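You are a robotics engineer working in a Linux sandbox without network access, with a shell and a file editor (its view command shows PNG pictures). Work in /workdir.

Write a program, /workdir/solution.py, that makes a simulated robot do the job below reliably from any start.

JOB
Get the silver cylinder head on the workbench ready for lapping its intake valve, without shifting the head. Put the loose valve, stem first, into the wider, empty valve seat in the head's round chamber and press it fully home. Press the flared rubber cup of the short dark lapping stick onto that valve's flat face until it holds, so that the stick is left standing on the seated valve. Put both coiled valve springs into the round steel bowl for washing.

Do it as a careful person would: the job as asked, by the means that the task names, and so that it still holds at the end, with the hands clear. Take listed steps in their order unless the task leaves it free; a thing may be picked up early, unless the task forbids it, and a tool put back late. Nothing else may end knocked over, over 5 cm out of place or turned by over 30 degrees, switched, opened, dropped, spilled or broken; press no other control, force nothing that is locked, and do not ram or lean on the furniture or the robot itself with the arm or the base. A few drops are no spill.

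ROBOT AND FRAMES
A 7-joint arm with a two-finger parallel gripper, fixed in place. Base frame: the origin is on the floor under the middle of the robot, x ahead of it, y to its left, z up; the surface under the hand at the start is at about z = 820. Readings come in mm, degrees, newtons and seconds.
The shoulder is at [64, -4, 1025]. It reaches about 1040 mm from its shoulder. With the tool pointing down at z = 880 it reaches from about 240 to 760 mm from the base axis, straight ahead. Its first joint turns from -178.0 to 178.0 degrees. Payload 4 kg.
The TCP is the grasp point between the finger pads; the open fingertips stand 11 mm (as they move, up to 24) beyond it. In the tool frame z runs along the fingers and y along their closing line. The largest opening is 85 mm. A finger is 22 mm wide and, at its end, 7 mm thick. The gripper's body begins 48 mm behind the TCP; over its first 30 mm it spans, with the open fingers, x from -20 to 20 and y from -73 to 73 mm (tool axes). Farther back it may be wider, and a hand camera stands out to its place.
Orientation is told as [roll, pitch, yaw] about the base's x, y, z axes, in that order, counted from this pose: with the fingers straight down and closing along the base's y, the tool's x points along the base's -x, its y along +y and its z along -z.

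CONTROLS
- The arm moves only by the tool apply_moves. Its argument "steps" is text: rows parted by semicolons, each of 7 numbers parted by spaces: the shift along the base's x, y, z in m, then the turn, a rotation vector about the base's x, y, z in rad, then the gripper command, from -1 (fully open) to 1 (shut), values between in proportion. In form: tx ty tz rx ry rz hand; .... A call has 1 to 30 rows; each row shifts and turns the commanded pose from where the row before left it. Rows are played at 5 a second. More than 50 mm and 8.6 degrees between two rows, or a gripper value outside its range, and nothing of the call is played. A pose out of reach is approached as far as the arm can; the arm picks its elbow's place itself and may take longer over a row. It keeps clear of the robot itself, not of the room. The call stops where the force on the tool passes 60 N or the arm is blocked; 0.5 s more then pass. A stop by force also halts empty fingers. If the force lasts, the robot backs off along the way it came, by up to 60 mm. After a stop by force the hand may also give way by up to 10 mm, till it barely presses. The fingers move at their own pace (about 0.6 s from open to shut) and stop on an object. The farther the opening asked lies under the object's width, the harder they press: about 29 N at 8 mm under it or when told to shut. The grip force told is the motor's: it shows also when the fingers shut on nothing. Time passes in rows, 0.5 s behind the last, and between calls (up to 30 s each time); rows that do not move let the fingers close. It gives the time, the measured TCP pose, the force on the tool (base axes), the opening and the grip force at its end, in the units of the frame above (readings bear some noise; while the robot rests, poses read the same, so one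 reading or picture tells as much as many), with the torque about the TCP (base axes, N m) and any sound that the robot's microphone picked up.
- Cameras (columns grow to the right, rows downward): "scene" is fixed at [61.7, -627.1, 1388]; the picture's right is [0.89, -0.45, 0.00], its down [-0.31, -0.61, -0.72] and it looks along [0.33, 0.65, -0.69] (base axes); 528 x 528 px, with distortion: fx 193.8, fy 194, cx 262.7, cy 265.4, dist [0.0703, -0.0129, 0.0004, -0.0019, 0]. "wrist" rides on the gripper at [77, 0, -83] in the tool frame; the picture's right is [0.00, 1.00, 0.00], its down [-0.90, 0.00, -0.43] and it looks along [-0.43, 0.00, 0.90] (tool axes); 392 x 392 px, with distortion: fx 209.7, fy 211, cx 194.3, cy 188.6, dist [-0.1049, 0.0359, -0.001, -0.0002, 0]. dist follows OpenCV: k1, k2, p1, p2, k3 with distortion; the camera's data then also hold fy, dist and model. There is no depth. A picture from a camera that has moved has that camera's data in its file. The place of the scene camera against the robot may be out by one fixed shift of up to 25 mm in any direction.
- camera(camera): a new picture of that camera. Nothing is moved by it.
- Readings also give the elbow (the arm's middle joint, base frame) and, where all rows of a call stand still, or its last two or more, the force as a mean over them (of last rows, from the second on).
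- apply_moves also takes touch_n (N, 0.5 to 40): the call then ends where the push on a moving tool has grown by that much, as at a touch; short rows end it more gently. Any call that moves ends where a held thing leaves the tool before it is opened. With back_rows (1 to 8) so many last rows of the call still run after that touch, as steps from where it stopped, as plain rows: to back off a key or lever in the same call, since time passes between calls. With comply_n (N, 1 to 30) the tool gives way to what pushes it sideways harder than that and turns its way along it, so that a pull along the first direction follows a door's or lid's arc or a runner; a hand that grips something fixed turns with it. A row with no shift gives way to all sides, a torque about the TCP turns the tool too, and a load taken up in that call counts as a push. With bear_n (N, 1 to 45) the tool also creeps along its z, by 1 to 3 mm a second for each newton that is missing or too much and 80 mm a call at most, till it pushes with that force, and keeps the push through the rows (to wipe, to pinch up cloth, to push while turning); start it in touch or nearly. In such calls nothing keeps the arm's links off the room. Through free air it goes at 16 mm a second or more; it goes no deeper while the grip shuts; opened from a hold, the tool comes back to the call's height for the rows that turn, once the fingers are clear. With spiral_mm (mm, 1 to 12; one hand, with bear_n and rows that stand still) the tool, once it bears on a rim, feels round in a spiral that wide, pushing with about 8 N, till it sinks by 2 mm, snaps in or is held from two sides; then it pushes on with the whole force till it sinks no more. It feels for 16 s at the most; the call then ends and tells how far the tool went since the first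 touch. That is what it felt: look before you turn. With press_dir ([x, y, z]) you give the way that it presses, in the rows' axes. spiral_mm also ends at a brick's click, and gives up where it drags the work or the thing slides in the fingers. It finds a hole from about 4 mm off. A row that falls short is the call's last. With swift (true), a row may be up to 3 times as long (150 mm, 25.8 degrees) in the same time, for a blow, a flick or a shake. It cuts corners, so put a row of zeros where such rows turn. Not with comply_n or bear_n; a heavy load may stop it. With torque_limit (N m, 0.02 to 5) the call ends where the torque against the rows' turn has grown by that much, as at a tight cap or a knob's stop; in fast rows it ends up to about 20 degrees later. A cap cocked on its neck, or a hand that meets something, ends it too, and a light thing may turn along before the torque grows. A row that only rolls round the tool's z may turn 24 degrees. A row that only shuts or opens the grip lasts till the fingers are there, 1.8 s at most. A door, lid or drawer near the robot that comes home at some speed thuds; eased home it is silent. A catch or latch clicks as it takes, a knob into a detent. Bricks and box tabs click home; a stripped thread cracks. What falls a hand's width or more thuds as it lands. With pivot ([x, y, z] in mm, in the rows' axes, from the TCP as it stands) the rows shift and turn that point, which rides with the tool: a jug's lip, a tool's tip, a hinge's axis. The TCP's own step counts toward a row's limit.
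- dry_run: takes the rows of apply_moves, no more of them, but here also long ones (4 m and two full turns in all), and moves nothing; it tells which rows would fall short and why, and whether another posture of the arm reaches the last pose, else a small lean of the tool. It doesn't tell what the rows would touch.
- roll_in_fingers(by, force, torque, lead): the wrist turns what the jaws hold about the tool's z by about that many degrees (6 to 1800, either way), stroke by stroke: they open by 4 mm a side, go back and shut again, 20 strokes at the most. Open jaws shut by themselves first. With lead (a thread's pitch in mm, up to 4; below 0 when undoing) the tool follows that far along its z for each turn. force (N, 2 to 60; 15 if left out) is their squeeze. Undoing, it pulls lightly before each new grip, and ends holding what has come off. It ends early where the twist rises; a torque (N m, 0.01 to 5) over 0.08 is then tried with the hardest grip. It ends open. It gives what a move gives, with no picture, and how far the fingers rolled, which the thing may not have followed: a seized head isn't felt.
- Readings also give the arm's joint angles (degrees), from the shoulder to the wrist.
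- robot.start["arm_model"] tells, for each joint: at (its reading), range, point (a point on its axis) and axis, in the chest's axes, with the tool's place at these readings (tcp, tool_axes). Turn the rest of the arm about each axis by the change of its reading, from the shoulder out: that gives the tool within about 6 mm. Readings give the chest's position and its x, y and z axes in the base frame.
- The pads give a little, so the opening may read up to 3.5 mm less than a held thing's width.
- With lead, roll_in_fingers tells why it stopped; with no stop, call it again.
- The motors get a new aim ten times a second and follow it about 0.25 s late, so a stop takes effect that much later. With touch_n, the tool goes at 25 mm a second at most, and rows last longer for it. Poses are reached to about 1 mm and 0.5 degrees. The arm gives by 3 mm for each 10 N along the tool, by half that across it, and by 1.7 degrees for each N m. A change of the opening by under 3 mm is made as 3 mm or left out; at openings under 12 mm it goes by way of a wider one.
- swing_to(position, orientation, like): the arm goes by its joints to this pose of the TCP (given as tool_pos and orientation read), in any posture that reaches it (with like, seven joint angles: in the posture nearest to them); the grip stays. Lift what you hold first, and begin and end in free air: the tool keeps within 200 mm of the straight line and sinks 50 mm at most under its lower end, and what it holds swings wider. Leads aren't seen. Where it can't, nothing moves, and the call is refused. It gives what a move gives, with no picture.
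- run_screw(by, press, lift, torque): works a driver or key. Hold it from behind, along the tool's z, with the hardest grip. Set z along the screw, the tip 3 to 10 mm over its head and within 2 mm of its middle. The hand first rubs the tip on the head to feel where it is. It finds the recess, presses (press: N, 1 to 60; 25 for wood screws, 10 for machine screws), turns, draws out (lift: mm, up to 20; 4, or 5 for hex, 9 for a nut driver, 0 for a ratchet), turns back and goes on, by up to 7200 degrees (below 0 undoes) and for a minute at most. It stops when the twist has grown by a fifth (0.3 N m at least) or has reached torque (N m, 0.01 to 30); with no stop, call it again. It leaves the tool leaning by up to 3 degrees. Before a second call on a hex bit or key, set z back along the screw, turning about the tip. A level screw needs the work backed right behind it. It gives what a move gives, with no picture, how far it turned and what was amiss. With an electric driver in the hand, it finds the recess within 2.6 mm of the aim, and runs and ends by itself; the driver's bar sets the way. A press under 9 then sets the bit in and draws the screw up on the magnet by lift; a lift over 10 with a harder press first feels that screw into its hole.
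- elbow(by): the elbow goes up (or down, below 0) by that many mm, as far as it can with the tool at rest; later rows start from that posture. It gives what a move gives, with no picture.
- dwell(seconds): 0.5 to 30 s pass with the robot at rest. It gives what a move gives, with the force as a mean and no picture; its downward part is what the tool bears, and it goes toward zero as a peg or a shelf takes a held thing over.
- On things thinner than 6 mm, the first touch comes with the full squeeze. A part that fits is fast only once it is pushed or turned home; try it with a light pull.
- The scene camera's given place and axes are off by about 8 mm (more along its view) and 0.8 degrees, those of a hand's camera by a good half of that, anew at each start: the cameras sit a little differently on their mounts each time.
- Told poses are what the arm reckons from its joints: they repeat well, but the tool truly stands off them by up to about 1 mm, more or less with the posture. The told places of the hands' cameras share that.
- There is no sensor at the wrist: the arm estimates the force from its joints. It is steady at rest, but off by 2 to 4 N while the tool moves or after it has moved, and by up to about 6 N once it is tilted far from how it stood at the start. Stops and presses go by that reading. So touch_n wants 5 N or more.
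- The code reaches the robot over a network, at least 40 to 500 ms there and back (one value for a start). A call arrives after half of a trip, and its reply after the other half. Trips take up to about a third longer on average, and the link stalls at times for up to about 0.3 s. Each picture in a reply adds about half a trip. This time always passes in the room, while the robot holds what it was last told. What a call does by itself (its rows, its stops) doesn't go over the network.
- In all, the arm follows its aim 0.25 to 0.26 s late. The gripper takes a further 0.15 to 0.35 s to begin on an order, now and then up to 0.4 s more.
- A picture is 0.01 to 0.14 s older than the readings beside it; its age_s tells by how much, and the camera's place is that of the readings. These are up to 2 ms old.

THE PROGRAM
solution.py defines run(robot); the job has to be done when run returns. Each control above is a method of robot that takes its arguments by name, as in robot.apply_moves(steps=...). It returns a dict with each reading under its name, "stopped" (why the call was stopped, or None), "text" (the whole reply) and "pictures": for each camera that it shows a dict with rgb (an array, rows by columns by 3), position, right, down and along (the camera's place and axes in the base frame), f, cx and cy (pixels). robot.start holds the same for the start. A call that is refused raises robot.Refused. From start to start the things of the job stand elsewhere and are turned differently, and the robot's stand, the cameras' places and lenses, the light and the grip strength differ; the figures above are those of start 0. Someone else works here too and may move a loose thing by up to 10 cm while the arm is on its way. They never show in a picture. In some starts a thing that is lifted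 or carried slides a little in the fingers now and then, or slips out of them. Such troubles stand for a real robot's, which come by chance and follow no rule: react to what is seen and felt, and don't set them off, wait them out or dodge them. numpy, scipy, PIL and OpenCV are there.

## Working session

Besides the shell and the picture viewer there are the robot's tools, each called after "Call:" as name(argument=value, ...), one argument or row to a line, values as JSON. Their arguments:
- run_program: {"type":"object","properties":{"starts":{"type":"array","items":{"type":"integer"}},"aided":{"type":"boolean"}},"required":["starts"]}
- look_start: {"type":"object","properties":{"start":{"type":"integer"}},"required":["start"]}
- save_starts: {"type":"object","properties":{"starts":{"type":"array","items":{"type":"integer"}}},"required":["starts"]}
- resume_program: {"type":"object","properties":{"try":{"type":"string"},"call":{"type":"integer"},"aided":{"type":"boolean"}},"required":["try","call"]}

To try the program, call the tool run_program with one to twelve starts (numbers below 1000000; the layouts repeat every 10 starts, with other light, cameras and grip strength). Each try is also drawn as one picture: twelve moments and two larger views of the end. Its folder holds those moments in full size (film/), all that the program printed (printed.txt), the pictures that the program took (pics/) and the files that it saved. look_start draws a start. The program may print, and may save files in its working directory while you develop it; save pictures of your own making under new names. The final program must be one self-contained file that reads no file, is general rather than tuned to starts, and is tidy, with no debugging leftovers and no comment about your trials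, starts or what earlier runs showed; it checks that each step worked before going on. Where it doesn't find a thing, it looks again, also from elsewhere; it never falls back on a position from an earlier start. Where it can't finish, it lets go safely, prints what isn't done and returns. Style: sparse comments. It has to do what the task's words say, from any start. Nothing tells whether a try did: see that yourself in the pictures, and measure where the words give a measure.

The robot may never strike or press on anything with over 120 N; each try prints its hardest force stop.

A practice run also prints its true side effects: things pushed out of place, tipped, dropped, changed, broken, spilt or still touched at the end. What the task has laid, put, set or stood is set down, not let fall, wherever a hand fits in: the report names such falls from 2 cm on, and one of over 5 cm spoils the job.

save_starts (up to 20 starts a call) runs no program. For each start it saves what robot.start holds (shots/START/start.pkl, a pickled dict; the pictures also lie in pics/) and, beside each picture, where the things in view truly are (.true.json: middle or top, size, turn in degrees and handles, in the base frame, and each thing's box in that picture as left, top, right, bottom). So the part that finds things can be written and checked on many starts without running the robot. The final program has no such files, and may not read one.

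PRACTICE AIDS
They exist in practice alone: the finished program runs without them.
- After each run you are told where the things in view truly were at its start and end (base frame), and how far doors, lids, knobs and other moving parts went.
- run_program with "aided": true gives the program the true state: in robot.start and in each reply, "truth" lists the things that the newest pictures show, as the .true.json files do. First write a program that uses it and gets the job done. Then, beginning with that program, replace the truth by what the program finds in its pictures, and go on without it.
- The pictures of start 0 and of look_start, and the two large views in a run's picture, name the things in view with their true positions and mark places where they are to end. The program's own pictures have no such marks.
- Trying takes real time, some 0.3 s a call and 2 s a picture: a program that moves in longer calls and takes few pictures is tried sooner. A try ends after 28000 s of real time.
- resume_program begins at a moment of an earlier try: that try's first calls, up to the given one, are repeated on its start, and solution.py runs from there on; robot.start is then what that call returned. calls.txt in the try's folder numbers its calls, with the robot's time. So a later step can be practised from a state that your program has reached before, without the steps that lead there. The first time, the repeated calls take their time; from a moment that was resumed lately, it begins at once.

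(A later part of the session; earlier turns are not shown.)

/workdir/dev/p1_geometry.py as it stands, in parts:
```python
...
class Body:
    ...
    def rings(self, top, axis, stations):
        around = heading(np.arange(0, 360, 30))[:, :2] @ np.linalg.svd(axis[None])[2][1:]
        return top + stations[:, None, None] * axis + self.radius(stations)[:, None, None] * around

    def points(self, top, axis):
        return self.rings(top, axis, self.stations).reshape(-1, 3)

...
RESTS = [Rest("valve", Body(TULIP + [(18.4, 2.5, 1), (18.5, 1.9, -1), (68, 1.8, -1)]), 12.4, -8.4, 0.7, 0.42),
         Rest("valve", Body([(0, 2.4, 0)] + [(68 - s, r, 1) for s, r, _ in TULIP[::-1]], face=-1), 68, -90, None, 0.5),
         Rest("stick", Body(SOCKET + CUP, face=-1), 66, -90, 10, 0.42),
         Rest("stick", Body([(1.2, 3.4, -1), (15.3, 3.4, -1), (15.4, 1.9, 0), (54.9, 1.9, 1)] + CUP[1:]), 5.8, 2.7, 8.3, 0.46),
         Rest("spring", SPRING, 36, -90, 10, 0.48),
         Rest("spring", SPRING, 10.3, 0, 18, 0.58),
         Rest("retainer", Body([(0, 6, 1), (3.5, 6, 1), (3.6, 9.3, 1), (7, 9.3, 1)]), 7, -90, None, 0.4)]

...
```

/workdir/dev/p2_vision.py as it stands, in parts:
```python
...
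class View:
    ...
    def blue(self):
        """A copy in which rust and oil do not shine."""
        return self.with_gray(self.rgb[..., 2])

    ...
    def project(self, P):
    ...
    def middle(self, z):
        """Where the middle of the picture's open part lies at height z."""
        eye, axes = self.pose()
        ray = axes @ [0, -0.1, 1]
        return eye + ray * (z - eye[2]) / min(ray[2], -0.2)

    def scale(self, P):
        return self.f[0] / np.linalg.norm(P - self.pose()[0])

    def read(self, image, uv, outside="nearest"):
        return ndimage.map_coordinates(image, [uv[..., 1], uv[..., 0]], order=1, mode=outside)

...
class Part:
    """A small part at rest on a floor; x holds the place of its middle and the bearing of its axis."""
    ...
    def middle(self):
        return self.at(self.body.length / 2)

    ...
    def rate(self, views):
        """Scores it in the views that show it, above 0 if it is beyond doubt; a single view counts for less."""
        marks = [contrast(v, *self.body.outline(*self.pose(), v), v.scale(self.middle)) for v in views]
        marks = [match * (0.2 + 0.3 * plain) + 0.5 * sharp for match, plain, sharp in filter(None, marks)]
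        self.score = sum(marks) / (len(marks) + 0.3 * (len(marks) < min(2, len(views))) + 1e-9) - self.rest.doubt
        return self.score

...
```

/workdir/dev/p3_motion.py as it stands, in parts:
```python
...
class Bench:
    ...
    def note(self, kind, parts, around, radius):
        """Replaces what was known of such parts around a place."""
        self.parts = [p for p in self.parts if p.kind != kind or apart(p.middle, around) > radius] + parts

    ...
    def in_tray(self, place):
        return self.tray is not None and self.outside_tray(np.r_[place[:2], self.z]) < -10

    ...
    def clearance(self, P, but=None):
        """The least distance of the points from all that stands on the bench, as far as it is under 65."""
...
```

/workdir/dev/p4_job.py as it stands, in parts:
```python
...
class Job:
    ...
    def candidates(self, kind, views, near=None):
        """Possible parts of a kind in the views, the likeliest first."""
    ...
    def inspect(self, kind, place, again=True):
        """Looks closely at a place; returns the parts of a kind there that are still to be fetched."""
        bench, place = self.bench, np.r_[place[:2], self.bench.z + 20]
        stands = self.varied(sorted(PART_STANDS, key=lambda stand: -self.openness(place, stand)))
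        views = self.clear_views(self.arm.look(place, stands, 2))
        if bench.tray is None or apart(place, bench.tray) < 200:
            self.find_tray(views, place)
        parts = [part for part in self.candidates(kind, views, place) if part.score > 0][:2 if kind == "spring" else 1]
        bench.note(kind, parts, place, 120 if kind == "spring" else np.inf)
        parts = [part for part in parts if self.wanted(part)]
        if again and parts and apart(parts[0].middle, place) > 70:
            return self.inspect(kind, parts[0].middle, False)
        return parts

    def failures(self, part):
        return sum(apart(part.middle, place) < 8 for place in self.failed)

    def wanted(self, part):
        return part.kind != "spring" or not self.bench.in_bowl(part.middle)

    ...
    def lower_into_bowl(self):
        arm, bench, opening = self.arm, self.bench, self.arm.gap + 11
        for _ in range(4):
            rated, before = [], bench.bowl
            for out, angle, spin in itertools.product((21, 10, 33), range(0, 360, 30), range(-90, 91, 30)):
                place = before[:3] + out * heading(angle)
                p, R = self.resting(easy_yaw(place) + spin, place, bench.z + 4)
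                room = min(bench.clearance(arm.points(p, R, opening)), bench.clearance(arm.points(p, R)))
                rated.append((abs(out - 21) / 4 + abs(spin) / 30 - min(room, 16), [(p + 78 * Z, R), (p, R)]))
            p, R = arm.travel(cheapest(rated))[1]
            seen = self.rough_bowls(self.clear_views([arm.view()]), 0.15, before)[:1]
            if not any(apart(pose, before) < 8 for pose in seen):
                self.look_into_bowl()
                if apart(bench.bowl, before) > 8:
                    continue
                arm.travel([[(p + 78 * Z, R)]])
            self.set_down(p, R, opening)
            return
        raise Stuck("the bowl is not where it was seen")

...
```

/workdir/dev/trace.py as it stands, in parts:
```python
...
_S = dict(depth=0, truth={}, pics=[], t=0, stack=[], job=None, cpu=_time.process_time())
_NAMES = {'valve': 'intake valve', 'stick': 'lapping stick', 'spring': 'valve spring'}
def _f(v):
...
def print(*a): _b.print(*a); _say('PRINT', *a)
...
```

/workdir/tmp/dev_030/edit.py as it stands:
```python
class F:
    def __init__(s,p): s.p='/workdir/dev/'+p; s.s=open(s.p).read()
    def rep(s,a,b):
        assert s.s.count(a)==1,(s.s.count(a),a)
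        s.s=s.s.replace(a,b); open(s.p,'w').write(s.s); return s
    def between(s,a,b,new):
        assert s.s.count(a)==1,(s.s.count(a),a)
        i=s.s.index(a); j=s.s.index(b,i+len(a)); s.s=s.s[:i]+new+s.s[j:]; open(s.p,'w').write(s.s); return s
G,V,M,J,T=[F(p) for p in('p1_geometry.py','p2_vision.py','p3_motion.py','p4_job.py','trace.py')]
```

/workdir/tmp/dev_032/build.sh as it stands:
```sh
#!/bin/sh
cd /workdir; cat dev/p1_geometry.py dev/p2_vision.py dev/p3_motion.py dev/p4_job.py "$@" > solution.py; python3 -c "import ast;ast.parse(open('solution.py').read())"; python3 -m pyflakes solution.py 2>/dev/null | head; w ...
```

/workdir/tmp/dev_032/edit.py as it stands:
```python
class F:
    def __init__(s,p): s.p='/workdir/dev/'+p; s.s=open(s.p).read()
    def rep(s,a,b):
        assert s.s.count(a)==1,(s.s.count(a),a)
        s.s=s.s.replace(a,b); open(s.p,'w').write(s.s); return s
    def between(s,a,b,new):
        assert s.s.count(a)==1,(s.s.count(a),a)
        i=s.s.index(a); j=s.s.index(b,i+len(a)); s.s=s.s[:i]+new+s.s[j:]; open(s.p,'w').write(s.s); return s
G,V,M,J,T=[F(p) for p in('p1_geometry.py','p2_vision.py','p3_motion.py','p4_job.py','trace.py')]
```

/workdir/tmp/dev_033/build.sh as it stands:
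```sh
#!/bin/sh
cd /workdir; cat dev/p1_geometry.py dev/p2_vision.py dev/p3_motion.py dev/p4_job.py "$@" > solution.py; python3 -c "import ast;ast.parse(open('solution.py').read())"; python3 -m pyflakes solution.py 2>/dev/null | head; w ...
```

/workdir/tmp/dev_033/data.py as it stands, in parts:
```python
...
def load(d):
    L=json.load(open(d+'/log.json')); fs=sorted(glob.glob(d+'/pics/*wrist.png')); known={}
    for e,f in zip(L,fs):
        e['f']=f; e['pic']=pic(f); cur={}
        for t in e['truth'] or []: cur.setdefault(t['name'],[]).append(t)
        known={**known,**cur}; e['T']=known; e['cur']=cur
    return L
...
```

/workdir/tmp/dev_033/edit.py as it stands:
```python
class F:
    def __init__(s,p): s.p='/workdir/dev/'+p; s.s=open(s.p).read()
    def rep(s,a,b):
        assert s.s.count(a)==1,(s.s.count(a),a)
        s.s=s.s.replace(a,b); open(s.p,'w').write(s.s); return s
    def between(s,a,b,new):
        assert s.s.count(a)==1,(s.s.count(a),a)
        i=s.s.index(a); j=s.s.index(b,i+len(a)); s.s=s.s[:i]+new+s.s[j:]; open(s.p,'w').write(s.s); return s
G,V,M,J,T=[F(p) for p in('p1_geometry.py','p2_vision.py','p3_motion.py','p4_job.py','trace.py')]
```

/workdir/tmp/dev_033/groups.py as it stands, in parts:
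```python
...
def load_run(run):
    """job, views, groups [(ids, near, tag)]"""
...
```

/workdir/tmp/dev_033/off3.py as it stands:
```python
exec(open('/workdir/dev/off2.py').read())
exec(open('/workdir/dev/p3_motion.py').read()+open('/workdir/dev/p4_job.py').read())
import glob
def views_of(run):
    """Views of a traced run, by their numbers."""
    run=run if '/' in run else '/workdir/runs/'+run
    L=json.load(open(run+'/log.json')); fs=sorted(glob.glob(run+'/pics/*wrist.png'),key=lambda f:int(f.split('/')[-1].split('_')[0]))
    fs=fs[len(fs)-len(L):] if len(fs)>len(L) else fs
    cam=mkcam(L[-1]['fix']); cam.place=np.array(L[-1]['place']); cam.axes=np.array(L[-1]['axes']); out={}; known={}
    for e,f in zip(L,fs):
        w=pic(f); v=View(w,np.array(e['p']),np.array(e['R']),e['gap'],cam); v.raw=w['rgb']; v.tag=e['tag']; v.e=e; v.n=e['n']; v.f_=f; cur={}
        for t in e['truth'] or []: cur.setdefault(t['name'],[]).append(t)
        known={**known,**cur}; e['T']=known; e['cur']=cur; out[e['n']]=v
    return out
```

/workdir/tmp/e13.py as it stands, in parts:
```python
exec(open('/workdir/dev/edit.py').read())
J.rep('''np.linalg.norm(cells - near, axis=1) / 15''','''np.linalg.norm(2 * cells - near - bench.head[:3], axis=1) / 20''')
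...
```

```bash
cd /workdir && python3 - <<'EOF'
exec(open('dev/edit.py').read())
G.rep('7, -90, None, 0.4)]','7, -90, None, 0.32)]')
J.rep('''        parts = [part for part in parts if self.wanted(part)]
        if again''','''        if any(bench.in_tray(part.middle) and not part.standing for part in parts):
            self.note_retainers(views, place)
        parts = [part for part in parts if self.wanted(part)]
        if again''')
J.rep('''    def failures(self, part):''','''    def note_retainers(self, views, place):
        """The springs' small retainers are in the tray too, low enough to matter only beside a lying part."""
        bench = self.bench
        bench.note("retainer", [], place, np.inf)
        bench.parts += [part for part in self.candidates("retainer", views, place)
                        if part.score > 0 and bench.in_tray(part.middle) and bench.clearance(part.middle[None]) > 6][:2]

    def failures(self, part):''')
T.rep("_NAMES = {'valve': 'intake valve', 'stick': 'lapping stick', 'spring': 'valve spring'}","_NAMES = {'valve': 'intake valve', 'stick': 'lapping stick', 'spring': 'valve spring', 'retainer': 'spring retainer'}")
EOF
grep -h '"name"' -r shots/0/pics/*.true.json 2>/dev/null | sort | uniq -c | head -30; ls shots/0 shots/0/pics 2>/dev/null; python3 - <<'EOF'
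import json,glob
for f in glob.glob('/workdir/shots/0/**/*.true.json',recursive=True):
    d=json.load(open(f))
    d=d if isinstance(d,list) else d.get('things',d)
    print(f,[t['name'] for t in d])
EOF
dev/build.sh dev/trace.py dev/traydrop.py
```

```text
      1 {"time_s": 0.0, "things": [{"name": "intake valve", "centre": [571.0, -403.0, 827.0], "size": [25.0, 25.0, 68.0], "yaw": 105.0, "tilt": 82, "foot_top_z": [808.0, 847.0], "box": [35, 175, 50, 204]}, {"name": "valve spring", "centre": [390.0, -620.0, 840.0], "size": [22.0, 22.0, 36.0], "yaw": 90.0, "tilt": 0, "foot_top_z": [822.0, 858.0]}, {"name": "steel wash bowl", "centre": [309.0, -171.0, 850.0], "size": [146.0, 142.0, 60.0], "yaw": -26.0, "tilt": 0, "foot_top_z": [820.0, 880.0], "box": [70, -19, 178, 95]}, {"name": "valve spring", "centre": [378.0, -585.0, 840.0], "size": [22.0, 22.0, 36.0], "yaw": 130.0, "tilt": 0, "foot_top_z": [822.0, 858.0]}, {"name": "exhaust valve", "centre": [523.0, -217.0, 867.0], "size": [21.0, 21.0, 68.0], "yaw": -180.0, "tilt": 0, "foot_top_z": [833.0, 901.0], "box": [103, 180, 116, 191]}, {"name": "cylinder head", "centre": [534.0, -235.0, 865.0], "size": [152.0, 175.0, 90.0], "yaw": -180.0, "tilt": 0, "foot_top_z": [820.0, 910.0], "box": [54, 142, 154, 230]}, {"name": "wire brush", "centre": [492.0, 9.0, 828.0], "size": [259.0, 52.0, 17.0], "yaw": 70.0, "tilt": 0, "foot_top_z": [820.0, 837.0], "box": [170, 121, 301, 185]}, {"name": "oil can", "centre": [280.0, 50.0, 913.0], "size": [186.0, 78.0, 186.0], "yaw": -110.0, "tilt": 0, "foot_top_z": [820.0, 1006.0], "handles": [[249.0, -35.0, 880.0]], "box": [220, -22, 403, 49]}, {"name": "valve paste tube", "centre": [620.0, -80.0, 829.0], "size": [19.0, 39.0, 62.0], "yaw": 115.0, "tilt": 87, "foot_top_z": [818.0, 840.0], "box": [180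, 200, 208, 220]}, {"name": "tube cap", "centre": [628.0, -109.0, 830.0], "size": [15.0, 14.0, 9.0], "yaw": 115.0, "tilt": 87, "foot_top_z": [822.0, 838.0], "box": [175, 213, 182, 220]}]}
      1 {"time_s": 0.0, "things": [{"name": "intake valve", "centre": [571.0, -403.0, 827.0], "size": [25.0, 25.0, 68.0], "yaw": 105.0, "tilt": 82, "foot_top_z": [808.0, 847.0], "box": [352, 285, 373, 293]}, {"name": "valve spring", "centre": [390.0, -620.0, 840.0], "size": [22.0, 22.0, 36.0], "yaw": 90.0, "tilt": 0, "foot_top_z": [822.0, 858.0], "box": [376, 366, 392, 380]}, {"name": "steel wash bowl", "centre": [309.0, -171.0, 850.0], "size": [146.0, 142.0, 60.0], "yaw": -26.0, "tilt": 0, "foot_top_z": [820.0, 880.0], "box": [249, 250, 288, 283]}, {"name": "valve spring", "centre": [378.0, -585.0, 840.0], "size": [22.0, 22.0, 36.0], "yaw": 130.0, "tilt": 0, "foot_top_z": [822.0, 858.0], "box": [362, 354, 376, 369]}, {"name": "exhaust valve", "centre": [523.0, -217.0, 867.0], "size": [21.0, 21.0, 68.0], "yaw": -180.0, "tilt": 0, "foot_top_z": [833.0, 901.0]}, {"name": "cylinder head", "centre": [534.0, -235.0, 865.0], "size": [152.0, 175.0, 90.0], "yaw": -180.0, "tilt": 0, "foot_top_z": [820.0, 910.0], "box": [301, 235, 351, 276]}, {"name": "wire brush", "centre": [492.0, 9.0, 828.0], "size": [259.0, 52.0, 17.0], "yaw": 70.0, "tilt": 0, "foot_top_z": [820.0, 837.0], "box": [275, 220, 295, 254]}, {"name": "oil can", "centre": [280.0, 50.0, 913.0], "size": [186.0, 78.0, 186.0], "yaw": -110.0, "tilt": 0, "foot_top_z": [820.0, 1006.0], "handles": [[249.0, -35.0, 880.0]], "box": [229, 198, 248, 254]}, {"name": "valve paste tube", "centre": [620.0, -80.0, 829.0], "size": [19.0, 39.0, 62.0], "yaw": 115.0, "tilt": 87, "foot_top_z": [818.0, 840.0], "box": [308, 235, 322, 241]}, {"name": "tube cap",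 "centre": [628.0, -109.0, 830.0], "size": [15.0, 14.0, 9.0], "yaw": 115.0, "tilt": 87, "foot_top_z": [822.0, 838.0]}]}
shots/0:
pics
start.pkl

shots/0/pics:
000_scene.json
000_scene.png
000_scene.true.json
000_wrist.json
000_wrist.png
000_wrist.true.json
/workdir/shots/0/pics/000_wrist.true.json ['intake valve', 'valve spring', 'steel wash bowl', 'valve spring', 'exhaust valve', 'cylinder head', 'wire brush', 'oil can', 'valve paste tube', 'tube cap']
/workdir/shots/0/pics/000_scene.true.json ['intake valve', 'valve spring', 'steel wash bowl', 'valve spring', 'exhaust valve', 'cylinder head', 'wire brush', 'oil can', 'valve paste tube', 'tube cap']
1668 solution.py
```

```bash
cd /workdir && cat dev/ret2.py | head -40; ls; cat dev/story.py
```

```text
exec(open('/workdir/dev/groups.py').read())
import sys
G_,B_=[],[]
for run in ['035_start280','035_start281','035_start283','035_start284','035_start287','035_start289','034_start279','034_start275'][int(sys.argv[1])::2]:
    job,Vs,groups=load_run(run); job.failed=[]; job.bench.head=np.array(Vs[14].e['head']); job.bench.z=job.bench.head[2]-90; n=0
    for ids,near in groups.items():
        if near is None or len(ids)!=2 or not job.bench.in_tray(near) or n>=6: continue
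        n+=1; views=job.clear_views([Vs[i] for i in ids]); ts=Vs[ids[1]].e['T']['spring retainer']+Vs[ids[0]].e['T']['spring retainer']; sp=Vs[ids[1]].e['T']['valve spring']+Vs[ids[0]].e['T']['valve spring']
        ps=job.candidates('retainer',views,near); out=[]
        for p in ps:
            if not job.bench.in_tray(p.middle): continue
            d=min(apart(p.middle,t['centre']) for t in ts); ds=min(apart(p.middle,t['centre']) for t in sp)
            best=max(p.rate([v]) for v in views); p.rate(views)
            out.append(('R' if d<5 else 's' if ds<24 else 'x')+'%.2f/%.2f'%(p.score,best))
        print(run[-3:],ids,' '.join(out),flush=True)
dev
pics
runs
shots
solution.py
start0
tmp
import sys,re,glob
# story.py batch start [max lines]: the trouble in a traced run, in short
for s in sys.argv[2].split(','):
  for d in glob.glob('/workdir/runs/%s_start%s'%(sys.argv[1],s)):
    print('==',s); on=False; n=0; seen=set()
    for l in open(d+'/trace.txt'):
        if 'FORCED' in l or 'PRINT' in l: on=True
        if not on or not re.search(r'!!|PRINT|put_aside|  nudge|  grasp <|set_down|HOLD|FORCED|on_head -> \[<|way_out <[^>]*> -> \[ *-?[1-9]|grasp -> False|= inspect -> \[\]',l): continue
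        if 'heard: snap' in l or 'slipped out' in l: continue
        l=re.sub(r'\s+',' ',l.strip()); l=re.sub(r'(\d+)\.\d\d?(?=[ ,\]])(?![^\[]*err)',r'\1',l) if 'grasp <' not in l else l
        l=l.replace('= inspect -> []','-').replace('stops so far','')[:130]
        if l.endswith(' -'): print('-',end=' '); continue
        print(l); n+=1
        if n>=int(sys.argv[3]): break
```

Call:
run_program(
  starts=[283,287,290,291,294,296],
  aided=true,
)

```text
start 283: the program ran to its end; ended at 728 s after 360 calls; force stops 0; side effects: none; picture: runs/036_start283/film.png
truly, at the start (base frame, mm): intake valve middle [724.0, 225.0, 827.0], turned 150.0 degrees; valve spring middle [750.0, -57.0, 840.0], turned 135.0 degrees; steel wash bowl middle [441.0, 149.0, 850.0], turned -130.0 degrees; valve spring middle [716.0, -40.0, 840.0], turned 175.0 degrees
truly, at the end (base frame, mm): intake valve middle [724.0, 225.0, 827.0], turned 150.0 degrees; valve spring middle [421.0, 135.0, 834.0], turned -67.0 degrees; steel wash bowl middle [439.0, 145.0, 850.0], turned -128.0 degrees; valve spring middle [449.0, 151.0, 834.0], turned 24.0 degrees; exhaust valve middle [559.0, 322.0, 867.0], turned -135.0 degrees; cylinder head middle [579.0, 317.0, 865.0], turned -135.0 degrees; spring retainer middle [667.0, 31.0, 826.0], turned 135.0 degrees; oil can middle [198.0, 340.0, 913.0], turned -65.0 degrees; spring retainer middle [709.0, 31.0, 826.0], turned 135.0 degrees; steel valve tray middle [716.0, -4.0, 842.0], turned 141.0 degrees; wire brush middle [377.0, 460.0, 828.0], turned 115.0 degrees
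wash_springs: the spring slipped out of the fingers
wash_springs: the spring slipped out of the fingers
wash_springs: the spring slipped out of the fingers
wash_springs: the spring slipped out of the fingers
All done.
cpu 95 pics 68 elbow 1171.9 roll 175.4

start 287: the program ran to its end; ended at 1337 s after 625 calls; force stops 0; side effects: valve spring was dropped, not set down; valve spring was let fall 5 cm into its place; picture: runs/036_start287/film.png
truly, at the start (base frame, mm): intake valve middle [571.0, -403.0, 827.0], turned 105.0 degrees; valve spring middle [390.0, -620.0, 840.0], turned 90.0 degrees; steel wash bowl middle [284.0, -297.0, 850.0], turned 35.0 degrees; valve spring middle [378.0, -585.0, 840.0], turned 130.0 degrees; exhaust valve middle [523.0, -217.0, 867.0], turned -180.0 degrees; cylinder head middle [534.0, -235.0, 865.0], turned -180.0 degrees; spring retainer middle [390.0, -500.0, 826.0], turned 90.0 degrees; spring retainer middle [420.0, -530.0, 826.0], turned 90.0 degrees; oil can middle [280.0, 50.0, 913.0], turned -110.0 degrees; steel valve tray middle [400.0, -560.0, 842.0], turned 96.0 degrees
truly, at the end (base frame, mm): intake valve middle [571.0, -403.0, 827.0], turned 105.0 degrees; valve spring middle [231.0, -367.0, 838.0], turned 63.0 degrees; steel wash bowl middle [285.0, -297.0, 850.0], turned 35.0 degrees; valve spring middle [289.0, -306.0, 834.0], turned -143.0 degrees; cylinder head middle [534.0, -235.0, 865.0], turned -180.0 degrees; spring retainer middle [392.0, -500.0, 826.0], turned 91.0 degrees; spring retainer middle [420.0, -527.0, 826.0], turned 95.0 degrees; steel valve tray middle [403.0, -560.0, 842.0], turned 97.0 degrees; lapping stick middle [700.0, -380.0, 853.0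], turned 90.0 degrees
wash_springs: the spring slipped out of the fingers
wash_springs: the spring slipped out of the fingers
wash_springs: the spring slipped out of the fingers
wash_springs: the spring slipped out of the fingers
wash_springs: the spring is not to be found
GAVE UP (picture limit)
cpu 196 pics 131 elbow 1021.2 roll 175.5

start 290: the program ran to its end; ended at 638 s after 285 calls; force stops 0; side effects: none; picture: runs/036_start290/film.png
truly, at the start (base frame, mm): intake valve middle [571.0, -403.0, 827.0], turned 105.0 degrees; valve spring middle [390.0, -620.0, 840.0], turned 90.0 degrees; steel wash bowl middle [309.0, -171.0, 850.0], turned -26.0 degrees; valve spring middle [378.0, -585.0, 840.0], turned 130.0 degrees; exhaust valve middle [523.0, -217.0, 867.0], turned -180.0 degrees; oil can middle [280.0, 50.0, 913.0], turned -110.0 degrees; cylinder head middle [534.0, -235.0, 865.0], turned -180.0 degrees; wire brush middle [492.0, 9.0, 828.0], turned 70.0 degrees; valve paste tube middle [620.0, -80.0, 829.0], turned 115.0 degrees
truly, at the end (base frame, mm): intake valve middle [571.0, -403.0, 827.0], turned 105.0 degrees; valve spring middle [326.0, -181.0, 834.0], turned -34.0 degrees; steel wash bowl middle [309.0, -171.0, 850.0], turned -26.0 degrees; valve spring middle [301.0, -167.0, 834.0], turned -125.0 degrees; oil can middle [280.0, 50.0, 913.0], turned -110.0 degrees; exhaust valve middle [523.0, -217.0, 867.0], turned -180.0 degrees; cylinder head middle [534.0, -235.0, 865.0], turned -180.0 degrees; wire brush middle [492.0, 9.0, 828.0], turned 70.0 degrees; spring retainer middle [388.0, -499.0, 826.0], turned 91.0 degrees; valve paste tube middle [620.0, -80.0, 829.0], turned 115.0 degrees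; spring retainer middle [418.0, -529.0, 826.0], turned 91.0 degrees
wash_springs: the spring slipped out of the fingers
wash_springs: the spring slipped out of the fingers
wash_springs: the spring slipped out of the fingers
wash_springs: the spring slipped out of the fingers
All done.
cpu 75 pics 49 elbow 1133.0 roll 166.0

start 291: the program ran to its end; ended at 565 s after 293 calls; force stops 0; side effects: none; picture: runs/036_start291/film.png
truly, at the start (base frame, mm): intake valve middle [688.0, 190.0, 827.0], turned 150.0 degrees; valve spring middle [714.0, -92.0, 840.0], turned 135.0 degrees; steel wash bowl middle [393.0, 21.0, 850.0], turned 74.0 degrees; valve spring middle [681.0, -76.0, 840.0], turned 175.0 degrees; exhaust valve middle [524.0, 287.0, 867.0], turned -135.0 degrees; cylinder head middle [544.0, 282.0, 865.0], turned -135.0 degrees; oil can middle [163.0, 304.0, 913.0], turned -65.0 degrees; spring retainer middle [629.0, -7.0, 826.0], turned 135.0 degrees; spring retainer middle [672.0, -7.0, 826.0], turned 135.0 degrees; steel valve tray middle [679.0, -42.0, 842.0], turned 141.0 degrees
truly, at the end (base frame, mm): intake valve middle [688.0, 190.0, 827.0], turned 150.0 degrees; valve spring middle [413.0, 21.0, 834.0], turned -85.0 degrees; steel wash bowl middle [393.0, 21.0, 850.0], turned 74.0 degrees; valve spring middle [372.0, 21.0, 834.0], turned 95.0 degrees; spring retainer middle [628.0, -11.0, 826.0], turned 137.0 degrees; steel valve tray middle [678.0, -42.0, 842.0], turned 141.0 degrees; spring retainer middle [671.0, -6.0, 826.0], turned 135.0 degrees; oil can middle [163.0, 304.0, 913.0], turned -65.0 degrees; cylinder head middle [544.0, 282.0, 865.0], turned -135.0 degrees
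wash_springs: the spring slipped out of the fingers
wash_springs: the spring slipped out of the fingers
wash_springs: the spring slipped out of the fingers
wash_springs: the spring slipped out of the fingers
All done.
cpu 76 pics 51 elbow 1170.9 roll 162.9

start 294: the program ran to its end; ended at 1125 s after 626 calls; force stops 0; side effects: none; picture: runs/036_start294/film.png
truly, at the start (base frame, mm): intake valve middle [571.0, -353.0, 827.0], turned 105.0 degrees; valve spring middle [390.0, -570.0, 840.0], turned 90.0 degrees; steel wash bowl middle [318.0, -165.0, 850.0], turned 111.0 degrees; valve spring middle [378.0, -535.0, 840.0], turned 130.0 degrees; spring retainer middle [390.0, -450.0, 826.0], turned 90.0 degrees; steel valve tray middle [400.0, -510.0, 842.0], turned 96.0 degrees; spring retainer middle [420.0, -480.0, 826.0], turned 90.0 degrees; exhaust valve middle [523.0, -167.0, 867.0], turned -180.0 degrees
truly, at the end (base frame, mm): intake valve middle [571.0, -353.0, 827.0], turned 105.0 degrees; valve spring middle [327.0, -170.0, 834.0], turned 57.0 degrees; steel wash bowl middle [318.0, -165.0, 850.0], turned 111.0 degrees; valve spring middle [336.0, -176.0, 854.0], turned -122.0 degrees; funnel middle [300.0, 310.0, 882.0], turned 90.0 degrees; rubber mallet middle [460.0, 400.0, 849.0], turned 100.0 degrees; paint brush middle [600.0, 330.0, 827.0], turned 110.0 degrees; oil can middle [280.0, 100.0, 913.0], turned -110.0 degrees; wire brush middle [492.0, 59.0, 828.0], turned 70.0 degrees; contact cleaner can middle [530.0, 550.0, 1403.0], turned 20.0 degrees; coolant bottle middle [350.0, 550.0, 1433.0], turned 2.0 degrees; bottle cap middle [800.0, 450.0, 1019.0], turned 90.0 degrees
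truly, parts that move: left workbench drawer slides from 0 (shut) to 320 (open) mm: 0 at the start, 0 to 0 on the way, 0 at the end
wash_springs: the spring slipped out of the fingers
wash_springs: the spring slipped out of the fingers
wash_springs: the spring slipped out of the fingers
wash_springs: the spring slipped out of the fingers
wash_springs: the spring is not to be found
GAVE UP (picture limit)
cpu 186 pics 131 elbow 1045.1 roll 166.1

start 296: the program ran to its end; ended at 641 s after 311 calls; force stops 0; side effects: none; picture: runs/036_start296/film.png
truly, at the start (base frame, mm): intake valve middle [571.0, -353.0, 827.0], turned 105.0 degrees; valve spring middle [390.0, -570.0, 840.0], turned 90.0 degrees; steel wash bowl middle [332.0, -169.0, 850.0], turned -172.0 degrees; valve spring middle [378.0, -535.0, 840.0], turned 130.0 degrees; exhaust valve middle [523.0, -167.0, 867.0], turned -180.0 degrees; cylinder head middle [534.0, -185.0, 865.0], turned -180.0 degrees; wire brush middle [492.0, 59.0, 828.0], turned 70.0 degrees; oil can middle [280.0, 100.0, 913.0], turned -110.0 degrees; valve paste tube middle [620.0, -30.0, 829.0], turned 115.0 degrees; tube cap middle [628.0, -59.0, 830.0], turned 115.0 degrees; funnel middle [300.0, 310.0, 882.0], turned 90.0 degrees
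truly, at the end (base frame, mm): intake valve middle [571.0, -353.0, 827.0], turned 105.0 degrees; valve spring middle [312.0, -158.0, 834.0], turned 58.0 degrees; steel wash bowl middle [332.0, -169.0, 850.0], turned -172.0 degrees; valve spring middle [340.0, -175.0, 834.0], turned -32.0 degrees; exhaust valve middle [523.0, -167.0, 867.0], turned -180.0 degrees; oil can middle [280.0, 100.0, 913.0], turned -110.0 degrees; cylinder head middle [534.0, -185.0, 865.0], turned -180.0 degrees; spring retainer middle [387.0, -450.0, 826.0], turned 90.0 degrees; wire brush middle [492.0, 59.0, 828.0], turned 70.0 degrees; spring retainer middle [416.0, -470.0, 826.0], turned 84.0 degrees; steel valve tray middle [397.0, -509.0, 842.0], turned 95.0 degrees; valve paste tube middle [620.0, -30.0, 829.0], turned 115.0 degrees
wash_springs: the spring slipped out of the fingers
wash_springs: the spring slipped out of the fingers
wash_springs: the spring slipped out of the fingers
wash_springs: the spring slipped out of the fingers
All done.
cpu 86 pics 56 elbow 1197.0 roll 150.4
```

```bash
cd /workdir && python3 dev/story.py 036 287,294 45; grep -n "look_into_bowl ->\|set_down\|lower_into" runs/036_start294/trace.txt | cut -c1-220
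```

```text
== 287
179 FORCED DROP in [ 431 -504 878]
232.3 grasp <spring/S [ 378.5 -584.9 839.8 0. ] 0.49 err[-0.5 0.1 -0.2]>
267 HOLD s 10 True roll 0.00
280 FORCED DROP in [ 381 -526 878]
316.8 grasp <spring/L0 [ 380.5 -559.7 832.1 25. ] 0.22 err[ 0.5 -0.7 0.1]>
342 HOLD s 18 True roll 0.00
353 set_down [ 289 -305 848 ] R(127,0.2) 30.50
401.3 grasp <spring/L0 [ 423.8 -507. 832.1 31.8] 0.16 err[0.8 0. 0.1]>
432 HOLD s 18 True roll 0.00
446 FORCED DROP in [ 439 -627 872]
478.8 grasp <spring/L0 [ 445.9 -631.5 832.1 -64. ] 0.11 err[ 0.9 -0.5 0.1]>
503 HOLD s 18 True roll 0.00
519 FORCED DROP out [ 228 -376 897]
- - - - - - - - - - - - - - - - 1008 PRINT wash_springs: the spring is not to be found
- - - - - - - - - - - 1336 PRINT GAVE UP (picture limit)
1336 PRINT cpu 196 pics 131 elbow 1021 roll 175.50
== 294
143 FORCED DROP in [ 356 -428 889]
189.2 grasp <spring/S [ 390.8 -570.7 839.8 0. ] 0.46 err[ 0.8 -0.7 -0.2]>
219 HOLD s 10 True roll 0.00
231 FORCED DROP in [ 389 -478 860]
264.9 grasp <spring/L0 [ 381.1 -478.2 832.1 104.3] 0.25 err[ 0.1 -0.2 0.1]>
285 HOLD s 18 True roll 0.00
293 set_down [ 327 -170 848 ] R(148,0.2) 31.00
334.4 grasp <spring/L0 [ 362.4 -453.5 832.1 35.3] 0.19 err[ 0.4 -0.5 0.1]>
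354 HOLD s 18 True roll 0.00
365 FORCED DROP in [ 406 -500 855]
396.6 grasp <spring/L0 [ 407. -508.6 832.1 95.3] 0.31 err[ 0. -0.6 0.1]>
415 HOLD s 18 True roll 0.00
428 FORCED DROP out [ 461. -391 892]
463.6 grasp <spring/L0 [ 484.2 -374.2 830.1 39.3] 0.09 err[ 0.2 -0.2 0.1]>
488 HOLD s 18 True roll 0.00
496 set_down [ 336 -175 848 ] R(148,-0.1) 31.00
- - - - - - - - - - - - - - - 866 PRINT wash_springs: the spring is not to be found
- - - - - - - - - - - 1124 PRINT GAVE UP (picture limit)
1124 PRINT cpu 186 pics 131 elbow 1045 roll 166.10
13:  84.5   = look_into_bowl -> []
37: 163.0   = look_into_bowl -> []
67: 253.2   = look_into_bowl -> []
82: 287.9  lower_into_bowl
84: 293.9   set_down [ 327.16 -170.32  848.6 ] R(148,0.2) 31.00
93: 322.0   = look_into_bowl -> [<spring/L0 [ 327.3 -169.9  834.1  147.1] 0.26 err[ 0.3 -0.9  0.1]>]
117: 383.2   = look_into_bowl -> [<spring/L0 [ 327.4 -169.7  834.1  147. ] 0.27 err[ 0.4 -0.7  0.1]>]
141: 448.8   = look_into_bowl -> [<spring/L0 [ 327.5 -169.9  834.1  147.1] 0.26 err[ 0.5 -0.9  0.1]>]
156: 490.8  lower_into_bowl
158: 496.4   set_down [ 336.6  -175.48  848.9 ] R(148,-0.1) 31.00
164: 512.8   = look_into_bowl -> [<spring/L0 [ 327.9 -169.6  834.1  147.2] 0.21 err[0.9 0.4 0.1]>]
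242: 889.1   = look_into_bowl -> [<spring/L0 [ 327.4 -170.3  834.1  145.3] 0.19 err[ 0.4 -0.3  0.1]>]
```

```bash
cd /workdir && python3 - <<'EOF'
exec(open('dev/edit.py').read())
G.rep('''        return self.rings(top, axis, self.stations).reshape(-1, 3)''','''        return np.r_[self.rings(top, axis, self.stations).reshape(-1, 3), top + self.stations[:, None] * axis]''')
J.rep('''abs(spin) / 30 - min(room, 16), [(p + 78''','''abs(spin) / 30 - min(room, 4 * room, 16), [(p + 78''')
EOF
awk '$1>519 && $1<640' runs/036_start287/trace.txt | cut -c1-260 | head -30; cat dev/zoom.py
```

```text
 519.3   = grip 46 -> None 46.10 [ 228.1 -376.7  897.6] R(-141,-48.4)
 519.3  FORCED DROP out [ 228.1 -376.7  897.6]
 521.6 PRINT wash_springs: the spring slipped out of the fingers
 521.6 unwind [-78.4  39.   21.9  85.8 -42.9  99.3 149.2] [108.00, -262.00, 1350.00] [ 227.6 -376.8  978. ]
 531.6  unwound [-54.1   8.6 -16.6  88.6   3.4  65.1  -2.8]
 531.6 wash_springs
 531.6  look_into_bowl
 542.4    = bowl_in V41 [ 284.91 -297.76  878.85   -0.  ] -> [ 284.78 -297.87  878.85   -0.  ]
 542.4    = candidates spring [V40, V41] [ 284.78 -297.87  878.85   -0.  ] -> [<spring/L0 [ 289.4 -305.8  834.1  126.7] 0.26 err[0.4 0.2 0.1]>, <spring/S [ 457.2 -381.6  837.8    0. ] -0.12 err[168.2 -75.6   3.8]>, <spring/L0 [ 251.  -352.6  830.1  145.3] -0.1
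 542.4   = look_into_bowl -> [<spring/L0 [ 289.4 -305.8  834.1  126.7] 0.26 err[0.4 0.2 0.1]>]
 542.4  fetch spring
 542.4   inspect spring [ 227.6 -376.8  978. ]
 556.3     = candidates spring [V42, V43] [ 227.6  -376.8   839.85] -> [<spring/L0 [ 289.6 -306.   834.1  127.2] 0.25 err[0.6 0.  0.1]>, <spring/S [ 390.8 -500.2  839.8    0. ] -0.05 err[ 159.8 -133.2    1.8]>, <spring/S [ 156.7 -478.2  837.8    0. ] -0.12 err
 556.3    = inspect -> []
 605.0    = candidates spring [V44, V45, V46, V47, V48, V49] -> [<spring/L0 [ 289.7 -305.4  834.1  127. ] 0.21 err[0.7 0.6 0.1]>, <spring/S [ 462.1 -525.1  839.8    0. ] -0.18 err[ 173.1 -219.1    5.8]>, <spring/L0 [ 468.4 -560.7  832.1   98.1] -0.20 err[ 237.
 605.0    = newness [V44, V45, V46, V47, V48, V49] -> 0.93 <spring/L0 [ 289.7 -305.4  834.1  127. ] 0.21 err[0.7 0.6 0.1]>
 605.0    = newness [V44, V45, V46, V47, V48, V49] -> 0.20 <spring/S [ 462.1 -525.1  839.8    0. ] -0.18 err[ 173.1 -219.1    5.8]>
 605.0    = newness [V44, V45, V46, V47, V48, V49] -> 0.31 <spring/L0 [ 468.4 -560.7  832.1   98.1] -0.20 err[ 237.4 -193.7   -5.9]>
 605.0    = newness [V44, V45, V46, V47, V48, V49] -> 0.42 <spring/S [ 479.8 -642.8  839.8    0. ] -0.21 err[ 248.8 -275.8    1.8]>
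 605.0    = newness [V44, V45, V46, V47, V48, V49] -> 0.19 <spring/S [ 460.  -496.2  839.8    0. ] -0.23 err[ 171.  -190.2    5.8]>
 605.0    = newness [V44, V45, V46, V47, V48, V49] -> 0.38 <spring/S [ 476.2 -615.1  839.8    0. ] -0.23 err[ 245.2 -248.1    1.8]>
 605.0   on_head spring [V44, V45, V46, V47, V48, V49]
 605.0    = on_head -> []
 605.0    = candidates spring [V1, V2, V3, V4, V5, V10] -> [<spring/S [ 390.1 -619.8  839.8    0. ] 0.33 err[ 159.1 -252.8    1.8]>, <spring/S [ 378.1 -584.7  839.8    0. ] 0.29 err[ 147.1 -217.7    1.8]>, <spring/S [ 447.5 -101.   837.8    0. ] -0.09 err[158.
 605.0   inspect spring [ 378.12 -584.66  839.85]
 637.8     = find_tray [V51, V52] [ 378.12 -584.66  839.85] -> None [ 403.66 -560.4   863.85   96.67]
 637.8     = candidates spring [V51, V52] [ 378.12 -584.66  839.85] -> [<spring/S [ 256.3 -683.7  837.8    0. ] -0.17 err[  25.3 -316.7   -0.2]>, <spring/S [ 309.3 -477.9  837.8    0. ] -0.20 err[  78.3 -110.9   -0.2]>, <spring/S [ 339.6 -467.9  839.8    0. ] 
 637.8    = inspect -> []
 637.8   inspect spring [ 447.48 -101.04  837.85]
exec(open('/workdir/dev/groups.py').read())
import sys
# zoom.py run:kind:after_t ...  crops around the true place of a part in later views, with what clear_views hides tinted
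rows=[]
for a in sys.argv[1:]:
    run,kind,t0=a.split(':'); job,Vs,g=load_run(run); L=[v for v in Vs.values() if v.e['t']>float(t0)]
    job.bench.head=np.array(L[0].e['head']); ts=[v.e['cur'][NAMES[kind]][0] for v in L if NAMES[kind] in v.e['cur']]
    print(run,len(ts),ts and (ts[0]['centre'],ts[0]['tilt'],to_local(job.bench.head,np.array(ts[0]['centre'])).round()))
    c=np.array(ts[0]['centre']); ims=[]; poses=[]
    for v in L:
        uv=v.project(c)
        if not v.shows(uv[None])[0] or any(np.linalg.norm(v.pose()[0]-q)<60 for q in poses): continue
        poses.append(v.pose()[0]); w=job.clear_views([v])[0]; im=np.asarray(v.raw)[...,::-1].astype(np.float32); im=np.clip(im*1.3,0,255); im[...,2]+=40*(w.open<0.5)
        k=int(130*v.scale(c)); im=cv2.resize(cv2.getRectSubPix(np.clip(im,0,255).astype(np.uint8),(k,k),tuple(map(float,uv))),(190,190),interpolation=cv2.INTER_CUBIC)
        cv2.putText(im,'V%d'%v.n,(3,14),0,0.5,(0,255,255),1); ims.append(im)
    rows.append(np.hstack((ims+[np.zeros((190,190,3),np.uint8)]*8)[:8]))
cv2.imwrite('/workdir/tmp/a.png',np.vstack(rows))
```

```bash
cd /workdir && python3 - <<'EOF'
exec(open('/workdir/dev/groups.py').read())
job,Vs,g=load_run('036_start287'); c=np.array([231,-367,838.]); ims=[]
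for n in (40,41,42,43,44,45,46,47):
    v=Vs[n]; uv=v.project(c); im=np.asarray(v.raw)[...,::-1].astype(np.float32); im=np.clip(im*1.3,0,255)
    k=int(150*v.scale(c)); im=cv2.resize(cv2.getRectSubPix(im.astype(np.uint8),(k,k),tuple(map(float,uv))),(280,280),interpolation=cv2.INTER_CUBIC)
    job.bench.z=820; p=Part(RESTS[4],[231,-367,0],820); 
    cv2.putText(im,'V%d %.2f'%(n,p.rate([v.blue()])),(3,14),0,0.5,(0,255,255),1); ims.append(im)
cv2.imwrite('/workdir/tmp/a.png',np.vstack([np.hstack(ims[:4]),np.hstack(ims[4:])]))
EOF
```

```text
(no output)
```

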